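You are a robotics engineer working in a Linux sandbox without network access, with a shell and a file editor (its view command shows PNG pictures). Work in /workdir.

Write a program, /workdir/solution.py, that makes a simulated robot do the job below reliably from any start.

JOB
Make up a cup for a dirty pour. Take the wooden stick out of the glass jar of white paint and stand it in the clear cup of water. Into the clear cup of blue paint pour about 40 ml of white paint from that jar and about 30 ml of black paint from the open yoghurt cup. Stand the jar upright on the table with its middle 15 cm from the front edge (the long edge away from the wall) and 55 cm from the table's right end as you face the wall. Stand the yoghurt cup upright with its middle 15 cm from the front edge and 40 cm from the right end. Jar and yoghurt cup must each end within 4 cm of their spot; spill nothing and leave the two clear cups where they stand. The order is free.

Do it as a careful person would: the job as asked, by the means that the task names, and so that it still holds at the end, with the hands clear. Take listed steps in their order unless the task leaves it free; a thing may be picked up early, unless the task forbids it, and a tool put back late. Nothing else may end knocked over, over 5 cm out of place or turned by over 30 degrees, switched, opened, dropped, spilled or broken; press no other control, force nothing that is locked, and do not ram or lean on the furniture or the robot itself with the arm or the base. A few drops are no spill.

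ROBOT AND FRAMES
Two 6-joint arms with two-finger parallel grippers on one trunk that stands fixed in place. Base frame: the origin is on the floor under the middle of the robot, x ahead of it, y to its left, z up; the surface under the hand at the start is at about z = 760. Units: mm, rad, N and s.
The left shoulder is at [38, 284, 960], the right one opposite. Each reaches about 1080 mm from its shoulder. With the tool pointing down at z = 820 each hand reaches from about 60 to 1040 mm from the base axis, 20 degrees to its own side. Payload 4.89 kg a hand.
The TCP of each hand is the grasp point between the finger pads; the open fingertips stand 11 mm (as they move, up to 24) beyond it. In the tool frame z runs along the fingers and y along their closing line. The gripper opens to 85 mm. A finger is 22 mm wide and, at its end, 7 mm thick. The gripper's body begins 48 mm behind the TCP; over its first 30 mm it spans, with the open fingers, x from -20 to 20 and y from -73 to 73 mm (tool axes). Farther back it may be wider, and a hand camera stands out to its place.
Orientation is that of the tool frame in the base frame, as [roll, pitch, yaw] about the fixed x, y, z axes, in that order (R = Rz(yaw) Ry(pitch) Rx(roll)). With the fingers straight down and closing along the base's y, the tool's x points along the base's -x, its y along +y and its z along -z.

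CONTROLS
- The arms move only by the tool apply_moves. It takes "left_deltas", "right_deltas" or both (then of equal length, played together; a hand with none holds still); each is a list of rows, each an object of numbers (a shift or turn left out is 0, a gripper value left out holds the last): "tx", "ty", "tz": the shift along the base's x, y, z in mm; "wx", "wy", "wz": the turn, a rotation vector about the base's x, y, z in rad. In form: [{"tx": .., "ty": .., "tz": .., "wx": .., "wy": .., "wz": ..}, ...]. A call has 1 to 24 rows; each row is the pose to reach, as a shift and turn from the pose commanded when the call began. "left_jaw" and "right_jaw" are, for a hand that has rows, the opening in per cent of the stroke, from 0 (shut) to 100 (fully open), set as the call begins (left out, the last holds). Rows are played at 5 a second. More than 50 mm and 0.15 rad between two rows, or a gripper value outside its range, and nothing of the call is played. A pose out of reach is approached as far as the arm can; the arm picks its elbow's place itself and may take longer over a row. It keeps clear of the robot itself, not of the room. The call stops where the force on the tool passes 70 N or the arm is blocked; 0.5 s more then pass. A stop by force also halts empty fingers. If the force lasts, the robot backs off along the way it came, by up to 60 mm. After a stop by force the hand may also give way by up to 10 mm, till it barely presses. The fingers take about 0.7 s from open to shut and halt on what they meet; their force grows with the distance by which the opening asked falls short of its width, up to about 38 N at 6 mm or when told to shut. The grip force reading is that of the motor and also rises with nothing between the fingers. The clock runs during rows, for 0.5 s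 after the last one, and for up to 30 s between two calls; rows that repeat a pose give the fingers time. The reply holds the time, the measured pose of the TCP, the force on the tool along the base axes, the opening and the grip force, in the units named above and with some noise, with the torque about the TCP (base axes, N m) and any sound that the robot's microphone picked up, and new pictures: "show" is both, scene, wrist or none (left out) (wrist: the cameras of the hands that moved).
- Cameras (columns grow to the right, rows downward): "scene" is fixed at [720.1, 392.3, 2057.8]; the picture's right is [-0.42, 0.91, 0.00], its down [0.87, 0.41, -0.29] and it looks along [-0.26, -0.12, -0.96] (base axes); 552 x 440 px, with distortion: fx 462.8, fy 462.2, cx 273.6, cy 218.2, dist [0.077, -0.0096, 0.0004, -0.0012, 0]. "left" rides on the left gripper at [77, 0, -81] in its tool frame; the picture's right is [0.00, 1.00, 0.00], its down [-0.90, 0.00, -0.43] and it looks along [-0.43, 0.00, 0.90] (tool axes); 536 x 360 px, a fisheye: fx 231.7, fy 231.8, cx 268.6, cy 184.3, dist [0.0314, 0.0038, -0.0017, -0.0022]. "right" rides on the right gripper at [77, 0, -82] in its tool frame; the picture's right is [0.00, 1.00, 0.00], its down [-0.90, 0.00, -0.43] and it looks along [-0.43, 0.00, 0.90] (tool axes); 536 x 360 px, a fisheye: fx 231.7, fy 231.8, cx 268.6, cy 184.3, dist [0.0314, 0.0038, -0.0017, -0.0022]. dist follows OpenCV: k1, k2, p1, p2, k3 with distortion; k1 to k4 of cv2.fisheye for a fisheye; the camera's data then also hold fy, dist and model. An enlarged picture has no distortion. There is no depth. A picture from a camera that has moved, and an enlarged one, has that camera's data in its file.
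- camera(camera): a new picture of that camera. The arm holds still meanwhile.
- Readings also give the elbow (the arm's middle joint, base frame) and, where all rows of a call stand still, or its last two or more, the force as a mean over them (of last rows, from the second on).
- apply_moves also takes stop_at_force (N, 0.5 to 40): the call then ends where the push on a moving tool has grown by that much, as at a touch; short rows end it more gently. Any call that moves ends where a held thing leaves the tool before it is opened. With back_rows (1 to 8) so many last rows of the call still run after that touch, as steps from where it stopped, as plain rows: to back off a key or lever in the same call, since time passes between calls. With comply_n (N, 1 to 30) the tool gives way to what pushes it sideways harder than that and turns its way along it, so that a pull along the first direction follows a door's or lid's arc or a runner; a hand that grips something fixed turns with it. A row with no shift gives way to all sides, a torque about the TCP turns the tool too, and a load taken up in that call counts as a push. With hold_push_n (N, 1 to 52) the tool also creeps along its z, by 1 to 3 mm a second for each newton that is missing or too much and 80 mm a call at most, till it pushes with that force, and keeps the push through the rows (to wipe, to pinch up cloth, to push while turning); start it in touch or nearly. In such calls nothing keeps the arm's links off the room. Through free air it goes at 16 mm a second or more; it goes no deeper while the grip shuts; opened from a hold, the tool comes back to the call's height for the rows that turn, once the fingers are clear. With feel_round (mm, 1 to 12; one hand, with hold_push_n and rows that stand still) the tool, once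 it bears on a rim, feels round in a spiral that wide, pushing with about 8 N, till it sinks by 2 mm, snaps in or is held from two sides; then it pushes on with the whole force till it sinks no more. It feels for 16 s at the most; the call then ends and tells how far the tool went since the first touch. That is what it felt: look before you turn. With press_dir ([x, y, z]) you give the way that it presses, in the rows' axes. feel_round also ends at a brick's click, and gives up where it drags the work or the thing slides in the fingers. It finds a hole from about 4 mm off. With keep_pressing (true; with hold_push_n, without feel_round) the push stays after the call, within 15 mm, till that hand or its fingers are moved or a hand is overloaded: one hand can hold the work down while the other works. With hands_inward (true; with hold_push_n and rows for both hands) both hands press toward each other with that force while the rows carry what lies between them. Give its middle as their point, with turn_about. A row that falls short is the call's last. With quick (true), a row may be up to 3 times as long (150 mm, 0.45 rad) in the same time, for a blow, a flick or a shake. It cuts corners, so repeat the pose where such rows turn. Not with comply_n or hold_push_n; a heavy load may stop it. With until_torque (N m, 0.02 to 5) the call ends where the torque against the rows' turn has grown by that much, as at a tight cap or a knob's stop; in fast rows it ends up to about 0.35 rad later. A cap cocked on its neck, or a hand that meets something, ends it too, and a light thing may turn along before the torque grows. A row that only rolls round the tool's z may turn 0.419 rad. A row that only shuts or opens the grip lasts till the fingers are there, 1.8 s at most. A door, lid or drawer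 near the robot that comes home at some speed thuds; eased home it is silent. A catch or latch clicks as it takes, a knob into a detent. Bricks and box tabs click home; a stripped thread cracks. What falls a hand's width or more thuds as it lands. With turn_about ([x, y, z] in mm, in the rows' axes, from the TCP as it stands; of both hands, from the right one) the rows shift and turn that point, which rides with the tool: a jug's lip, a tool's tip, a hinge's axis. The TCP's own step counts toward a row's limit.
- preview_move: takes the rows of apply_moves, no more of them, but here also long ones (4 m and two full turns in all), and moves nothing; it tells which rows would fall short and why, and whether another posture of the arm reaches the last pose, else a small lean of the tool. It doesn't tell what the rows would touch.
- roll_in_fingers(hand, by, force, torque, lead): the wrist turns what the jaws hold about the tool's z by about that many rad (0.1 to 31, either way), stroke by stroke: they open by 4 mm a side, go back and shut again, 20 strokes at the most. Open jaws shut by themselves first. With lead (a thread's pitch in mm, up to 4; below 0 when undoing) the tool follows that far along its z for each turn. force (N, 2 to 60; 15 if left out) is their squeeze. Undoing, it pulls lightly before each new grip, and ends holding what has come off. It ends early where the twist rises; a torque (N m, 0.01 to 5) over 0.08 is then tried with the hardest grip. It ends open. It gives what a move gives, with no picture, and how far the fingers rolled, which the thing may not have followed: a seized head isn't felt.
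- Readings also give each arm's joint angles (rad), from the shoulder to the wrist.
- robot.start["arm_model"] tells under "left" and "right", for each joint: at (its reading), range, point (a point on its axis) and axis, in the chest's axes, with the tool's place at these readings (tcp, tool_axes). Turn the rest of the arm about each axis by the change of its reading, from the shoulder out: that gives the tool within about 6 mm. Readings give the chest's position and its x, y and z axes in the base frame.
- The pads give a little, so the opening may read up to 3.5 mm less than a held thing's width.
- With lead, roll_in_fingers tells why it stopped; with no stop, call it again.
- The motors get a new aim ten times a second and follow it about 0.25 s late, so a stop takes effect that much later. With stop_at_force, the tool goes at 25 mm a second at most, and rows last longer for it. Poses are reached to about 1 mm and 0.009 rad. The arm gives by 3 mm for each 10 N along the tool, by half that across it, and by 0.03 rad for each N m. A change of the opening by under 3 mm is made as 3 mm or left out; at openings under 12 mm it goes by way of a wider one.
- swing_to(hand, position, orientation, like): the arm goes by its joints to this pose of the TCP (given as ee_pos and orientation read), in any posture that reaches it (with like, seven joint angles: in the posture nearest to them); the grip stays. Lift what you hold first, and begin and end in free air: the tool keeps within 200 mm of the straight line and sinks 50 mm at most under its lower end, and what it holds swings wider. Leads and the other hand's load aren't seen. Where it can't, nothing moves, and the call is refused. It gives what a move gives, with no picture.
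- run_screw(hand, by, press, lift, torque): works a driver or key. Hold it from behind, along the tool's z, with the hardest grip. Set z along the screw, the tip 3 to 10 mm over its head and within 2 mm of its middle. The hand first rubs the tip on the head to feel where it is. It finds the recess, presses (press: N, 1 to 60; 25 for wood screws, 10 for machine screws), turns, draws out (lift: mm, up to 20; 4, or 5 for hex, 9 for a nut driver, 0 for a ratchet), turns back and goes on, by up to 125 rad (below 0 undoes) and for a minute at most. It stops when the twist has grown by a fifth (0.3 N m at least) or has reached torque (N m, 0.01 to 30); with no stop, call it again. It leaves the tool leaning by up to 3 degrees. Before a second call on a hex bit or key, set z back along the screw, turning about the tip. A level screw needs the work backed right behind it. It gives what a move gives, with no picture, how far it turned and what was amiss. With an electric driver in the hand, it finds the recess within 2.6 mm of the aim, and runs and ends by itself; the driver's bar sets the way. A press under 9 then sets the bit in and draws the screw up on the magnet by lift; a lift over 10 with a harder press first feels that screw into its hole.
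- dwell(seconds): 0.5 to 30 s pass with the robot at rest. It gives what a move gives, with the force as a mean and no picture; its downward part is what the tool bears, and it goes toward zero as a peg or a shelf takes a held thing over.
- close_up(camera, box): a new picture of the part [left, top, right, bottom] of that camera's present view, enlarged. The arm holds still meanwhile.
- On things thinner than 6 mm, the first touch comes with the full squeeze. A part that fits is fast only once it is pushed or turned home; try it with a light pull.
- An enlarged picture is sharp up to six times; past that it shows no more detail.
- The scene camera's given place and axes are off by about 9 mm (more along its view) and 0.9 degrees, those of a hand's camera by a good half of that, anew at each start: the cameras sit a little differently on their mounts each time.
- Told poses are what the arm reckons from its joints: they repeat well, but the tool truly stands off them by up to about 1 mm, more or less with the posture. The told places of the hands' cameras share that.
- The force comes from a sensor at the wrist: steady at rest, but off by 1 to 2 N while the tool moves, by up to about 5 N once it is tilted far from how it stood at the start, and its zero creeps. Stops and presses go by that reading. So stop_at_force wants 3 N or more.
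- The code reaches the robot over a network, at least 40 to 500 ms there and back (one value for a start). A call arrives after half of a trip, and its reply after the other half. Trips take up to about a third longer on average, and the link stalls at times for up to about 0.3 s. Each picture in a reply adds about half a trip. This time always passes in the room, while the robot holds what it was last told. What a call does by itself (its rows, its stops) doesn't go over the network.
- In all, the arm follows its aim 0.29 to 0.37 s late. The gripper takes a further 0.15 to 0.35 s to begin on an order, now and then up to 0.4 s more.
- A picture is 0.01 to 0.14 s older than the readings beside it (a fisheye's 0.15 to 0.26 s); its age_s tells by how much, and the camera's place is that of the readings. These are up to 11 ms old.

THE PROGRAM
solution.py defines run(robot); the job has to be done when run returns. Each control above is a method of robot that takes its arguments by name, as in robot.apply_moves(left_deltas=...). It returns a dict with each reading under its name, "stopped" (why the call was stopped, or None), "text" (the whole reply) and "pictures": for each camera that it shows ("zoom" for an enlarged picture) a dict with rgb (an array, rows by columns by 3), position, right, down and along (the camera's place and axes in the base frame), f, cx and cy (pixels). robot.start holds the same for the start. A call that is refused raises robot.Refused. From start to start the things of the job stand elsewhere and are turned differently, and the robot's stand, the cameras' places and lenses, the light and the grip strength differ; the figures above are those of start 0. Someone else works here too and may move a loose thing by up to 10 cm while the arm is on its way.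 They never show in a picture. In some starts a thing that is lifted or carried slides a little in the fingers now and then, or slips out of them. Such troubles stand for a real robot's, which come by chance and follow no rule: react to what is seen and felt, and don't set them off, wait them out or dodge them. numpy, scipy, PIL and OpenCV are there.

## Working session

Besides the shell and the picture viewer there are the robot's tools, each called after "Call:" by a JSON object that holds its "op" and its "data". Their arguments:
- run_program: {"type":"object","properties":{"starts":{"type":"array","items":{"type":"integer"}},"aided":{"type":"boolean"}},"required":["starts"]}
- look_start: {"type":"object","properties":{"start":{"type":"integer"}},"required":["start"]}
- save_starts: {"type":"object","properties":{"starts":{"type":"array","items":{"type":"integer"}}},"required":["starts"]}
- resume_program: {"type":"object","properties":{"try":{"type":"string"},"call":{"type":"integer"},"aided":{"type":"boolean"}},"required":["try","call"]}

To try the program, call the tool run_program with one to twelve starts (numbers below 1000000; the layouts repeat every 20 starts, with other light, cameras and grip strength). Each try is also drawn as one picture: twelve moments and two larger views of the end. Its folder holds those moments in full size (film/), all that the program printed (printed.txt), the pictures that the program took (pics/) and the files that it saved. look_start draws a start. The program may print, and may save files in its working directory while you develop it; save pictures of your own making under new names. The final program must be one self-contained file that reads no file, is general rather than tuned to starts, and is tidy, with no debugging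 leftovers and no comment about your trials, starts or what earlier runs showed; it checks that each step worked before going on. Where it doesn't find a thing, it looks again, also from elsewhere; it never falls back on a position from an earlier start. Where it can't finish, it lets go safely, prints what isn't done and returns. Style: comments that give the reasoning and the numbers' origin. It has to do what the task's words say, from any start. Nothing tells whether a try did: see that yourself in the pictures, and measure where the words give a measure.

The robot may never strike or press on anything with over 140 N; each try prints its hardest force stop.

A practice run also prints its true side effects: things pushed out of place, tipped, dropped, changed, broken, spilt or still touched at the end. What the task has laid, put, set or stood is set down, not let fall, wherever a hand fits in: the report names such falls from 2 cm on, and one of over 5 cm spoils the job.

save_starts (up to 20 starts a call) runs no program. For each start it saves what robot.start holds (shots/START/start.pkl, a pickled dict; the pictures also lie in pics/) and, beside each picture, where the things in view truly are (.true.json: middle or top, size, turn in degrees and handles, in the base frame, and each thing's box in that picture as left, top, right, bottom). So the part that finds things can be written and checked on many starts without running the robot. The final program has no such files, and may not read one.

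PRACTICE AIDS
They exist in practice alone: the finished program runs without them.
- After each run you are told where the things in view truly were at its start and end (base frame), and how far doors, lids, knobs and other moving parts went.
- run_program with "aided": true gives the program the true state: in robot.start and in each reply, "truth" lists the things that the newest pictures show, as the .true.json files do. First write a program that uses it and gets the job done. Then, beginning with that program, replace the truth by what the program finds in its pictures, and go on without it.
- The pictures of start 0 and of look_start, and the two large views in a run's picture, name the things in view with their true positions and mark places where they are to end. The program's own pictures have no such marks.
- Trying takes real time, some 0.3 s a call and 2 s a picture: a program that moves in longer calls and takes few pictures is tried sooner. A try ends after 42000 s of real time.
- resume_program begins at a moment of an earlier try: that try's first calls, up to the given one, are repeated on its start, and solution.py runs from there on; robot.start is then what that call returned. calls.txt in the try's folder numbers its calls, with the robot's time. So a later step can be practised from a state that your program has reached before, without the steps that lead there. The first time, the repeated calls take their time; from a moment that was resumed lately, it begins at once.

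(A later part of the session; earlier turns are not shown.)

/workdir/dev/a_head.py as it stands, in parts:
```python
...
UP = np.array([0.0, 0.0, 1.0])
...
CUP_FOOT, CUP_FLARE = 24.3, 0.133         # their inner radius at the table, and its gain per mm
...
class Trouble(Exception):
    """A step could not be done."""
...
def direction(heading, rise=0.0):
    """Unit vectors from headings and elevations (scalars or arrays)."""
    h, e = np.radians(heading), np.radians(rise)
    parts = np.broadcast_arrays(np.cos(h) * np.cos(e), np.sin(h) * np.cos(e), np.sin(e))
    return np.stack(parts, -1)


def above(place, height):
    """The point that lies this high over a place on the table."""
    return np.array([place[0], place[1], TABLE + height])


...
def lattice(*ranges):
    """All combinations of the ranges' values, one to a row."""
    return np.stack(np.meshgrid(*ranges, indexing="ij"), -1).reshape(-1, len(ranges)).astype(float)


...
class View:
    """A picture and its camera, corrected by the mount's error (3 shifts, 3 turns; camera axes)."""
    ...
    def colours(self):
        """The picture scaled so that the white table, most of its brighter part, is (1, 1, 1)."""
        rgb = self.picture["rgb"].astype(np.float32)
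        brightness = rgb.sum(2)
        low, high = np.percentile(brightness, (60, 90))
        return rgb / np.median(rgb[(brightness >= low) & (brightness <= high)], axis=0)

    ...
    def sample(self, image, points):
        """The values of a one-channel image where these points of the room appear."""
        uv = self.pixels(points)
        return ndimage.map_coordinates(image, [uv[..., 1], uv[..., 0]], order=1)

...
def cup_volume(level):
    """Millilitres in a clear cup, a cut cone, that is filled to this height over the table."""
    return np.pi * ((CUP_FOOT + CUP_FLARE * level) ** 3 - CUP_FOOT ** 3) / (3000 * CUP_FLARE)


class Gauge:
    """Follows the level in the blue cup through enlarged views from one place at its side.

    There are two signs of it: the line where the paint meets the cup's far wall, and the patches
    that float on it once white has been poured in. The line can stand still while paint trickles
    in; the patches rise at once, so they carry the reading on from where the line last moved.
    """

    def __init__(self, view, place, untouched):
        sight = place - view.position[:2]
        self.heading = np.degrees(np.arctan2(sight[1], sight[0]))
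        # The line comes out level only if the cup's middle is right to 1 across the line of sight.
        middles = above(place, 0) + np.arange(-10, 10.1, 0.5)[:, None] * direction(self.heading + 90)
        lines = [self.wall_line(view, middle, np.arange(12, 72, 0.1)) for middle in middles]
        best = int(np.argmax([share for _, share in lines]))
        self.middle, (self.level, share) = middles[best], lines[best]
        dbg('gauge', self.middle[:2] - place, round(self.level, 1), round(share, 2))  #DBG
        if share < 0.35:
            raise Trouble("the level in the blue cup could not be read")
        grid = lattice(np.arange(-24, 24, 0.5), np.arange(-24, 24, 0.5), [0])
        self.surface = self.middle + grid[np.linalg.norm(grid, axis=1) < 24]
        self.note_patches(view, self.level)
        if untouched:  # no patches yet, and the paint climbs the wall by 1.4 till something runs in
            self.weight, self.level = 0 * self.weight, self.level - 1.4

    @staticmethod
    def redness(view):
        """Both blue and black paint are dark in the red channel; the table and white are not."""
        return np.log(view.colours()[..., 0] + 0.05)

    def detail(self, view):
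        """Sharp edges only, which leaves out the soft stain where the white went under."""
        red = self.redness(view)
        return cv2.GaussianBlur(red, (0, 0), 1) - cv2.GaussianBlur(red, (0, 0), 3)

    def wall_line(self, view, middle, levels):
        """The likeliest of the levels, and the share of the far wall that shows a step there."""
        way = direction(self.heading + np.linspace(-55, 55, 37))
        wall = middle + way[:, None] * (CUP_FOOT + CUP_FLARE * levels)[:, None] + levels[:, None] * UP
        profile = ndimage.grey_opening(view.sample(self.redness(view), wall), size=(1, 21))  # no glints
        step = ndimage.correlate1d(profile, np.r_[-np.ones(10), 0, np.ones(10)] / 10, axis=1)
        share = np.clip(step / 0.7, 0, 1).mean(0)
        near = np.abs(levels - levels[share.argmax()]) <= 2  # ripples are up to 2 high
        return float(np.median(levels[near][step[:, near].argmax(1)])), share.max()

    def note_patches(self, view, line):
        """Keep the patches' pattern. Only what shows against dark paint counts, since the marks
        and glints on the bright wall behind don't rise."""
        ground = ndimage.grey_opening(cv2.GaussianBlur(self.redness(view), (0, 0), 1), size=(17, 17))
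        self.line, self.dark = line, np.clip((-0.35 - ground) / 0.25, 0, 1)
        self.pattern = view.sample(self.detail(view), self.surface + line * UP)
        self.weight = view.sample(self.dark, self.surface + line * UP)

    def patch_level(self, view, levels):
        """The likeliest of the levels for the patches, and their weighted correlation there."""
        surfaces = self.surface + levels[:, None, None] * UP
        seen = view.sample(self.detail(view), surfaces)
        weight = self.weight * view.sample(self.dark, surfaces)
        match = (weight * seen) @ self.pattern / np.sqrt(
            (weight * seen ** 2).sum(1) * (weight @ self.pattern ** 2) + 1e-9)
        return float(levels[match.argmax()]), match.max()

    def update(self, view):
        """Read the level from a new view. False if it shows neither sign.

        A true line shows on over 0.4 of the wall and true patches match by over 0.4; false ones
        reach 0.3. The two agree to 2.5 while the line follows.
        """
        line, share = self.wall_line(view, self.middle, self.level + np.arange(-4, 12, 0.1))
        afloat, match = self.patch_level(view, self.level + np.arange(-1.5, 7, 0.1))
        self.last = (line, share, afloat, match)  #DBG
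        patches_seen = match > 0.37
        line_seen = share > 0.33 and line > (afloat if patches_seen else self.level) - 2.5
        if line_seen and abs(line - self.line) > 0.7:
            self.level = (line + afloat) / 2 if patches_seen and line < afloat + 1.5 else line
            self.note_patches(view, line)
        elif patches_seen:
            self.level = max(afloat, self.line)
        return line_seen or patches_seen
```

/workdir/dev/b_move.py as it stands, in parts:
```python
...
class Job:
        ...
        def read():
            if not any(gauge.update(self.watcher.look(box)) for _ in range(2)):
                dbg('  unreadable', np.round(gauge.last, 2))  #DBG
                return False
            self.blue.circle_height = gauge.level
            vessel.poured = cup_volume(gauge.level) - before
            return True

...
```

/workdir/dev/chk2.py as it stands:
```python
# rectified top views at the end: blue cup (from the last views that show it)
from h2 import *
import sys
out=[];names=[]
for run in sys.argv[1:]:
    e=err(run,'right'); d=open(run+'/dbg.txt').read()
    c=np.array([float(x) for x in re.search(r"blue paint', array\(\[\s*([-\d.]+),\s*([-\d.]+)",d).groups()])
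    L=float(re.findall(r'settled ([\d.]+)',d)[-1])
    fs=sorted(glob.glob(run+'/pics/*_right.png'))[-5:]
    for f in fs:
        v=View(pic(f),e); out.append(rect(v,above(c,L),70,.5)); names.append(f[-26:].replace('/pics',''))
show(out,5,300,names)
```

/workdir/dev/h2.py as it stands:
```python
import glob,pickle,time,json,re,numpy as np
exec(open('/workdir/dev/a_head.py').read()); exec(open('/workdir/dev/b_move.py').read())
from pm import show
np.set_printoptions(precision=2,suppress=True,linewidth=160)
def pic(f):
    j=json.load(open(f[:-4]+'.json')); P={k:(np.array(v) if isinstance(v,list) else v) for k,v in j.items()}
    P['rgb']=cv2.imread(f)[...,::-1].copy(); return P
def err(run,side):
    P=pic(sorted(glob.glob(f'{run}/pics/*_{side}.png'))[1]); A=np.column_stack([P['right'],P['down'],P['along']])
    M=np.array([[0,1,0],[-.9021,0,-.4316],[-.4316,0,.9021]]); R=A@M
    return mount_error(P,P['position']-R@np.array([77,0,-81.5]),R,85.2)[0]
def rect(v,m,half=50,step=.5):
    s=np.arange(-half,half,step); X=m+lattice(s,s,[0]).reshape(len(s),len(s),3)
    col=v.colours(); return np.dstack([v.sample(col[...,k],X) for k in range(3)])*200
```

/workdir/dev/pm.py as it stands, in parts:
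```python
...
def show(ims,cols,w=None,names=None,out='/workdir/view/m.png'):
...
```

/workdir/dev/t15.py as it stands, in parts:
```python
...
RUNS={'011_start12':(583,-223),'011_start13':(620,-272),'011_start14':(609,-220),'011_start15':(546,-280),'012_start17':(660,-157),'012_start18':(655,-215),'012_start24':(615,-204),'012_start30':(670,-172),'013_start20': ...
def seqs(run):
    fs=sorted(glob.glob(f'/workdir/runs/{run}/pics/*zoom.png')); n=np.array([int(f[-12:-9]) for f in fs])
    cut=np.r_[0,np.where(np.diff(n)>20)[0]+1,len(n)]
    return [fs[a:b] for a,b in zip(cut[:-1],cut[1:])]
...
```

View /workdir/view/m.png

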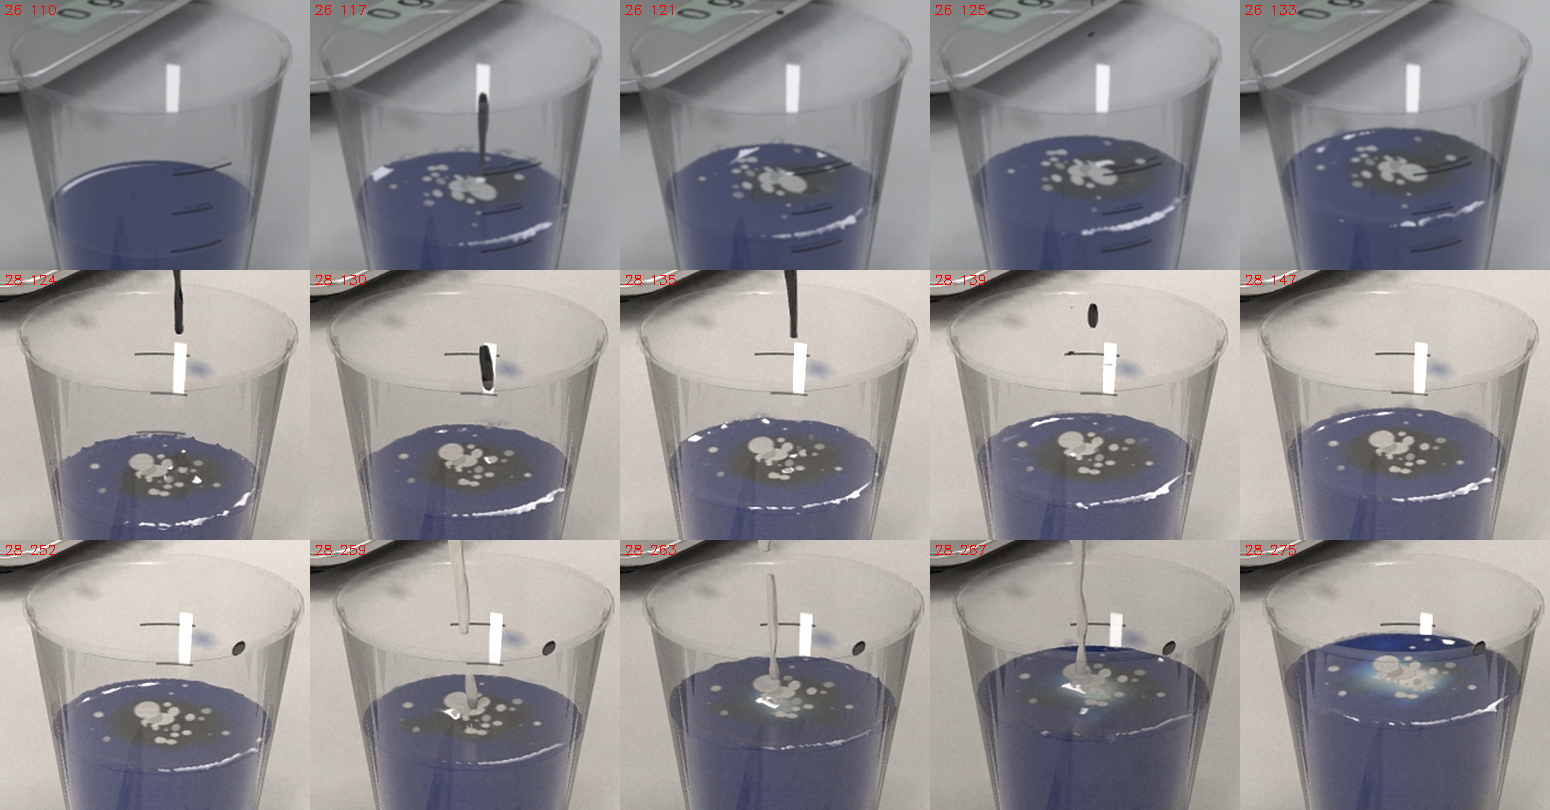

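```bash
cd /workdir/dev; python3 - <<'EOF'
s=open('a_head.py').read()
i=s.index('class Gauge:')
s=s[:i]+'''class Gauge:
    """Follows the level in the blue cup through enlarged views from one place at its side.

    There are two signs of it: the line where the paint meets the cup's far wall, and the bubbles
    that gather on it once something runs in. The line can stand still while paint trickles in; the
    bubbles rise at once, so they carry the reading on from where the line last moved.
    """

    def __init__(self, view, place, untouched):
        sight = place - view.position[:2]
        self.heading = np.degrees(np.arctan2(sight[1], sight[0]))
        # The line comes out level only if the cup's middle is right to 1 across the line of sight.
        middles = above(place, 0) + np.arange(-10, 10.1, 0.5)[:, None] * direction(self.heading + 90)
        lines = [self.wall_line(view, middle, np.arange(12, 72, 0.1)) for middle in middles]
        best = int(np.argmax([share for _, share in lines]))
        self.middle, (self.line, share) = middles[best], lines[best]
        dbg('gauge', self.middle[:2] - place, round(self.line, 1), round(share, 2))  #DBG
        if share < 0.35:
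            raise Trouble("the level in the blue cup could not be read")
        grid = lattice(np.arange(-24, 24, 0.5), np.arange(-24, 24, 0.5), [0])
        self.surface = self.middle + grid[np.linalg.norm(grid, axis=1) < 24]
        # Untouched paint has no bubbles, and it climbs the wall by 1.4 till something runs in.
        self.view_at_line = None if untouched else view
        self.level = self.line - 1.4 * untouched

    @staticmethod
    def redness(view):
        """Both blue and black paint are dark in the red channel; the table and bubbles are not."""
        return np.log(view.colours()[..., 0] + 0.05)

    def wall_line(self, view, middle, levels):
        """The likeliest of the levels, and the share of the far wall that shows a step there."""
        way = direction(self.heading + np.linspace(-55, 55, 37))
        wall = middle + way[:, None] * (CUP_FOOT + CUP_FLARE * levels)[:, None] + levels[:, None] * UP
        profile = ndimage.grey_opening(view.sample(self.redness(view), wall), size=(1, 21))  # no glints
        step = ndimage.correlate1d(profile, np.r_[-np.ones(10), 0, np.ones(10)] / 10, axis=1)
        share = np.clip(step / 0.7, 0, 1).mean(0)
        near = np.abs(levels - levels[share.argmax()]) <= 2  # ripples are up to 2 high
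        return float(np.median(levels[near][step[:, near].argmax(1)])), share.max()

    def bubble_level(self, view, levels):
        """The likeliest of the levels for the bubbles, and their weighted correlation there.

        Sharp edges against dark paint count, and mainly where the picture has changed: that leaves
        out the soft stain of the poured paint, the glints and the marks on the cup.
        """
        if self.view_at_line is None:
            return self.level, 0.0
        old, new = (cv2.GaussianBlur(self.redness(v), (0, 0), 1) for v in (self.view_at_line, view))
        dark = np.clip((-0.35 - ndimage.grey_opening(old, size=(17, 17))) / 0.25, 0, 1)
        old, new = (red - cv2.GaussianBlur(red, (0, 0), 3) for red in (old, new))
        counts = dark * np.clip(cv2.GaussianBlur(np.abs(new - old), (0, 0), 2) / 0.04 - 0.5, 0.1, 1)
        then, now = self.surface + self.line * UP, self.surface + levels[:, None, None] * UP
        pattern, seen = view.sample(old, then), view.sample(new, now)
        weight = view.sample(counts, then) * view.sample(counts, now)
        match = (weight * seen) @ pattern / np.sqrt(
            (weight * seen ** 2).sum(1) * (weight @ pattern ** 2) + 1e-9)
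        return float(levels[match.argmax()]), match.max()

    def update(self, view):
        """Read the level from a new view. False if it shows neither sign.

        A true line shows on over 0.4 of the wall and true bubbles match by over 0.4; false ones
        reach 0.3. The two agree to 2.5 while the line follows.
        """
        line, share = self.wall_line(view, self.middle, self.level + np.arange(-4, 12, 0.1))
        afloat, match = self.bubble_level(view, self.level + np.arange(-1.5, 7, 0.1))
        self.last = (line, share, afloat, match)  #DBG
        bubbles_seen = match > 0.37
        line_seen = share > 0.33 and line > (afloat if bubbles_seen else self.level) - 2.5
        if line_seen and abs(line - self.line) > 0.7:
            self.level = (line + afloat) / 2 if bubbles_seen and line < afloat + 1.5 else line
            self.line, self.view_at_line = line, view
        elif bubbles_seen:
            self.level = max(afloat, self.line)
        return line_seen or bubbles_seen
'''
open('a_head.py','w').write(s)
EOF
cat > t28.py <<'EOF'
from t15 import *
import sys
def dbg(*a): pass
for run in sys.argv[2:]:
  run=run.split('/')[-1]; d=open(f'../runs/{run}/dbg.txt').read() if run[:3]!='011' else None
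  c=np.array(RUNS[run],float) if run in RUNS else np.array([float(x) for x in re.search(r"blue paint', array\(\[\s*([-\d.]+),\s*([-\d.]+)",d).groups()])
  e=err('/workdir/runs/'+run,'left')
  for which in map(int,sys.argv[1]):
    if which>=len(seqs(run)): continue
    V=[View(pic(f),e) for f in seqs(run)[which]]; G=Gauge(V[0],c,which==0); v0=cup_volume(G.level); out=[]; t=time.time()
    for v in V[1:]:
        ok=G.update(v); l,ls,p,pm=G.last
        if out or abs(cup_volume(G.level)-v0)>1: out.append(f'{cup_volume(G.level)-v0:.0f}:{pm*10:.0f}'+('' if ok else '!!'))
    print(run,which,f'{(time.time()-t)/len(V):.2f}s',*out)
EOF
python3 t28.py 1 ../runs/01[1-5]*
```

```text
011_start12 1 0.18s 3:6 6:6 8:6 10:2 13:7 15:3 18:6 20:8 22:8 21:6 24:8 25:5 25:8 25:8
011_start13 1 0.18s 3:10 7:9 12:7 14:3 14:4 18:7 17:5 20:8 23:8 23:4 25:7 26:5 26:8 26:8
011_start14 1 0.18s 1:6 11:5 10:5 10:2 11:5 14:4 16:6 19:8 21:5 27:8 27:8 28:7 28:4 27:8 27:8
011_start15 1 0.18s 4:9 8:9 11:8 14:8 19:8 20:7 20:3 24:8 24:3 28:7 28:6 28:3 31:7 28:6 28:6
012_start17 1 0.19s 3:10 5:10 7:9 10:9 10:9 15:9 18:8 20:8 26:8 25:8
012_start18 1 0.17s 2:10 4:10 5:10 9:9 11:8 14:8 17:9 17:9
012_start24 1 0.18s 6:9 9:9 13:8 17:7 19:5 21:8 21:9 22:10 22:3 27:8 27:9 32:8 31:8 33:8 32:8 30:9
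012_start30 1 0.18s 7:10 11:9 14:8 17:8 20:8 23:8 26:7 27:7 30:8 30:8 34:8 36:8 41:7 39:5
013_start20 1 0.19s 2:10 5:10 5:10 10:9 13:9 16:9 19:9 21:9 24:8 24:8 28:8 30:8 30:8
013_start21 1 0.19s 3:10 6:9 9:8 12:7 14:6 14:6 19:8 21:8 23:8 26:8 26:8 30:9 30:9 29:9 33:9 33:9
013_start22 1 0.19s 1:10 7:9 11:9 14:9 17:9 20:8 20:8 25:9 28:9 29:8 29:8 29:8 33:8 33:8
013_start38 1 0.18s 4:10 7:9 9:9 9:9 14:7 17:7 19:8 22:8 22:8 26:7 28:8 28:8 28:8 31:8 31:8Traceback (most recent call last):
  File "/workdir/dev/t28.py", line 6, in <module>
    c=np.array(RUNS[run],float) if run in RUNS else np.array([float(x) for x in re.search(r"blue paint', array\(\[\s*([-\d.]+),\s*([-\d.]+)",d).groups()])
                                                                                ^^^^^^^^^^^^^^^^^^^^^^^^^^^^^^^^^^^^^^^^^^^^^^^^^^^^^^^^^^^^^^^^^^^^^^
AttributeError: 'NoneType' object has no attribute 'groups'
```

```bash
cd /workdir/dev; head -c 600 ../runs/014_start23/dbg.txt | tail -c 420; python3 - <<'EOF'
t=open('t28.py').read().replace('''r"blue paint', array\\(\\[\\s*([-\\d.]+),\\s*([-\\d.]+)"''','''r"blue paint', array\\(\\[\\s*([-\\d.]+)\\s*,\\s*([-\\d.]+)"''')
open('t28.py','w').write(t)
t=open('chk2.py').read().replace('([-\\d.]+),\\s*([-\\d.]+)','([-\\d.]+)\\s*,\\s*([-\\d.]+)'); open('chk2.py','w').write(t)
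EOF
echo; python3 t28.py 1 ../runs/01[45]*; python3 t28.py 0 ../runs/01[45]*
```

```text
[('cup of blue paint', array([ 577. , -134.7]), 0.46), ('cup of water', array([551.8, 225.7]), 0.93), ('jar', array([790. , 139.3]), 0.76), ('yoghurt cup', array([918.6, 100.5]), 0.92)]
close cup of water [552.2 225.5] 0.95
close jar [792.1 139.5] 0.87
stick [ -3.9 -20.8 263.7  57.   44.9] 0.97
still jar [-0.1  0.8] 0.58
grip 1.7 24.0
here cup of water [0.1 0.5] 0.96
STOP 53.2 [552.4 226.3 901.5] stopped in row 12 (r
014_start23 1 0.19s 2:10 6:9 8:9 11:9 14:8 16:7 16:8 21:7 23:6 23:6 26:7 26:7 29:7 29:7
014_start25 1 0.18s 4:10 6:8 9:8 11:9 14:8 14:8 20:7 22:7 23:7 24:7 27:6 27:6 30:6 30:6 30:6
014_start26 1 0.17s 5:9 8:8 13:8 16:8 19:6 22:7 24:7 24:7 27:6 27:6
014_start27 1 0.17s 4:10 7:8 8:8 14:8 16:8 19:8 22:8 25:8 27:8 27:8 30:7 30:7
014_start28 1 0.18s 1:10 2:10 8:8 8:8 13:6 16:7 18:6 20:4 20:4 25:4 25:5
014_start29 1 0.18s 1:10 1:10 7:10 10:9 12:9 15:9 17:8 19:8 22:8 22:8 26:8 28:8 28:8
014_start31 1 0.18s 3:10 3:10 3:10 3:10 3:10 3:10 3:10 3:10 3:10 3:10 3:10 3:10 3:10 3:10 3:10 3:10 5:9 7:8 7:8 12:8 15:7 18:7 20:8 22:7 22:7 27:8 29:8 29:8 29:8 32:8 32:8
014_start36 1 0.18s 3:10 5:10 9:9 11:9 11:8 16:8 18:8 20:8 20:8 24:7 26:8 26:8 26:8 30:7 30:7
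014_start39 1 0.18s 3:9 6:9 6:9 11:9 14:8 17:8 19:8 21:7 21:7 25:7 25:7 25:7 25:7 27:8 27:8
014_start50 1 0.17s 5:10 9:9 12:9 15:8 15:8 21:7 23:7 25:7 25:7 29:8 31:8
015_start28 1 0.18s 6:8 13:8 21:8 26:10 31:8 35:7 41:6 41:7
014_start23 0 0.05s 8:0 14:7 20:7 26:8 31:8 36:8 39:9 39:4
014_start25 0 0.05s 1:0 8:1 14:9 19:6 25:7 31:8 36:9 38:3 41:10 41:9
014_start26 0 0.05s 8:0 14:8 19:6 24:7 31:7 36:9 39:10 42:10
014_start27 0 0.04s 14:0 20:6 27:6 32:9 36:7 39:8 42:9 42:9
014_start28 0 0.04s 14:0 21:5 28:5 31:8 36:8 41:9 41:6
014_start29 0 0.05s 8:0 12:5 16:7 24:3 29:3 33:9 35:7 39:7 38:6
014_start31 0 0.05s 11:0 16:7 23:5 29:5 34:9 38:9 41:10 40:9
014_start36 0 0.04s 11:0 17:6 24:6 31:8 35:8 39:9 39:9
014_start39 0 0.05s 8:0 12:5 16:6 21:5 28:4 33:6 36:6 39:8 40:4 41:5
014_start50 0 0.05s 14:0 18:5 24:7 31:10 36:9 38:9 40:5 42:10
015_start26 0 0.07s 8:0 11:7 15:7 17:7 21:7 24:7 26:9 29:8 31:9
015_start28 0 0.10s 1:0 2:4 8:2 11:6 12:7 14:8 17:8 20:8 24:8 25:8 28:9 30:4 33:9 31:9
```

```bash
cd /workdir/dev; grep -A3 gauge ../runs/014_start31/dbg.txt | tail -4; cat > t29.py <<'EOF'
from t15 import *
def dbg(*a): print(*a)
run='014_start31'; e=err('/workdir/runs/'+run,'left'); V=[View(pic(f),e) for f in seqs(run)[1][:5]]
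G=Gauge(V[0],np.array([690.6,-239.4]),False)
for v in V: print(G.wall_line(v,G.middle,np.arange(12,72,.1)),G.wall_line(v,G.middle,G.line+np.arange(-4,12,.1)))
show([v.picture['rgb'][::-1,::-1][90:360,110:420] for v in V[:3]],3,450)
EOF
python3 t29.py
```

```text
gauge [-0.4 -0.3] 46.9 0.74
  t 250.5 tilt 31.5 ml 0.6 flow 0.0 op 61.1 [47.   0.7 47.1  0.9]
  t 251.8 tilt 33.0 ml 0.6 flow 0.0 op 61.1 [47.   0.7 47.1  0.9]
  t 253.2 tilt 34.5 ml 0.6 flow 0.0 op 61.1 [47.   0.7 47.1  1. ]
(47.59999999999987, np.float32(0.7371515)) (47.59999999999988, np.float32(0.7371515))
(47.699999999999875, np.float32(0.7324414)) (47.699999999999875, np.float32(0.7324414))
(47.79999999999987, np.float32(0.7399951)) (47.799999999999876, np.float32(0.7399951))
(47.699999999999875, np.float32(0.7327086)) (47.699999999999875, np.float32(0.7327086))
(47.79999999999987, np.float32(0.740118)) (47.799999999999876, np.float32(0.740118))
```

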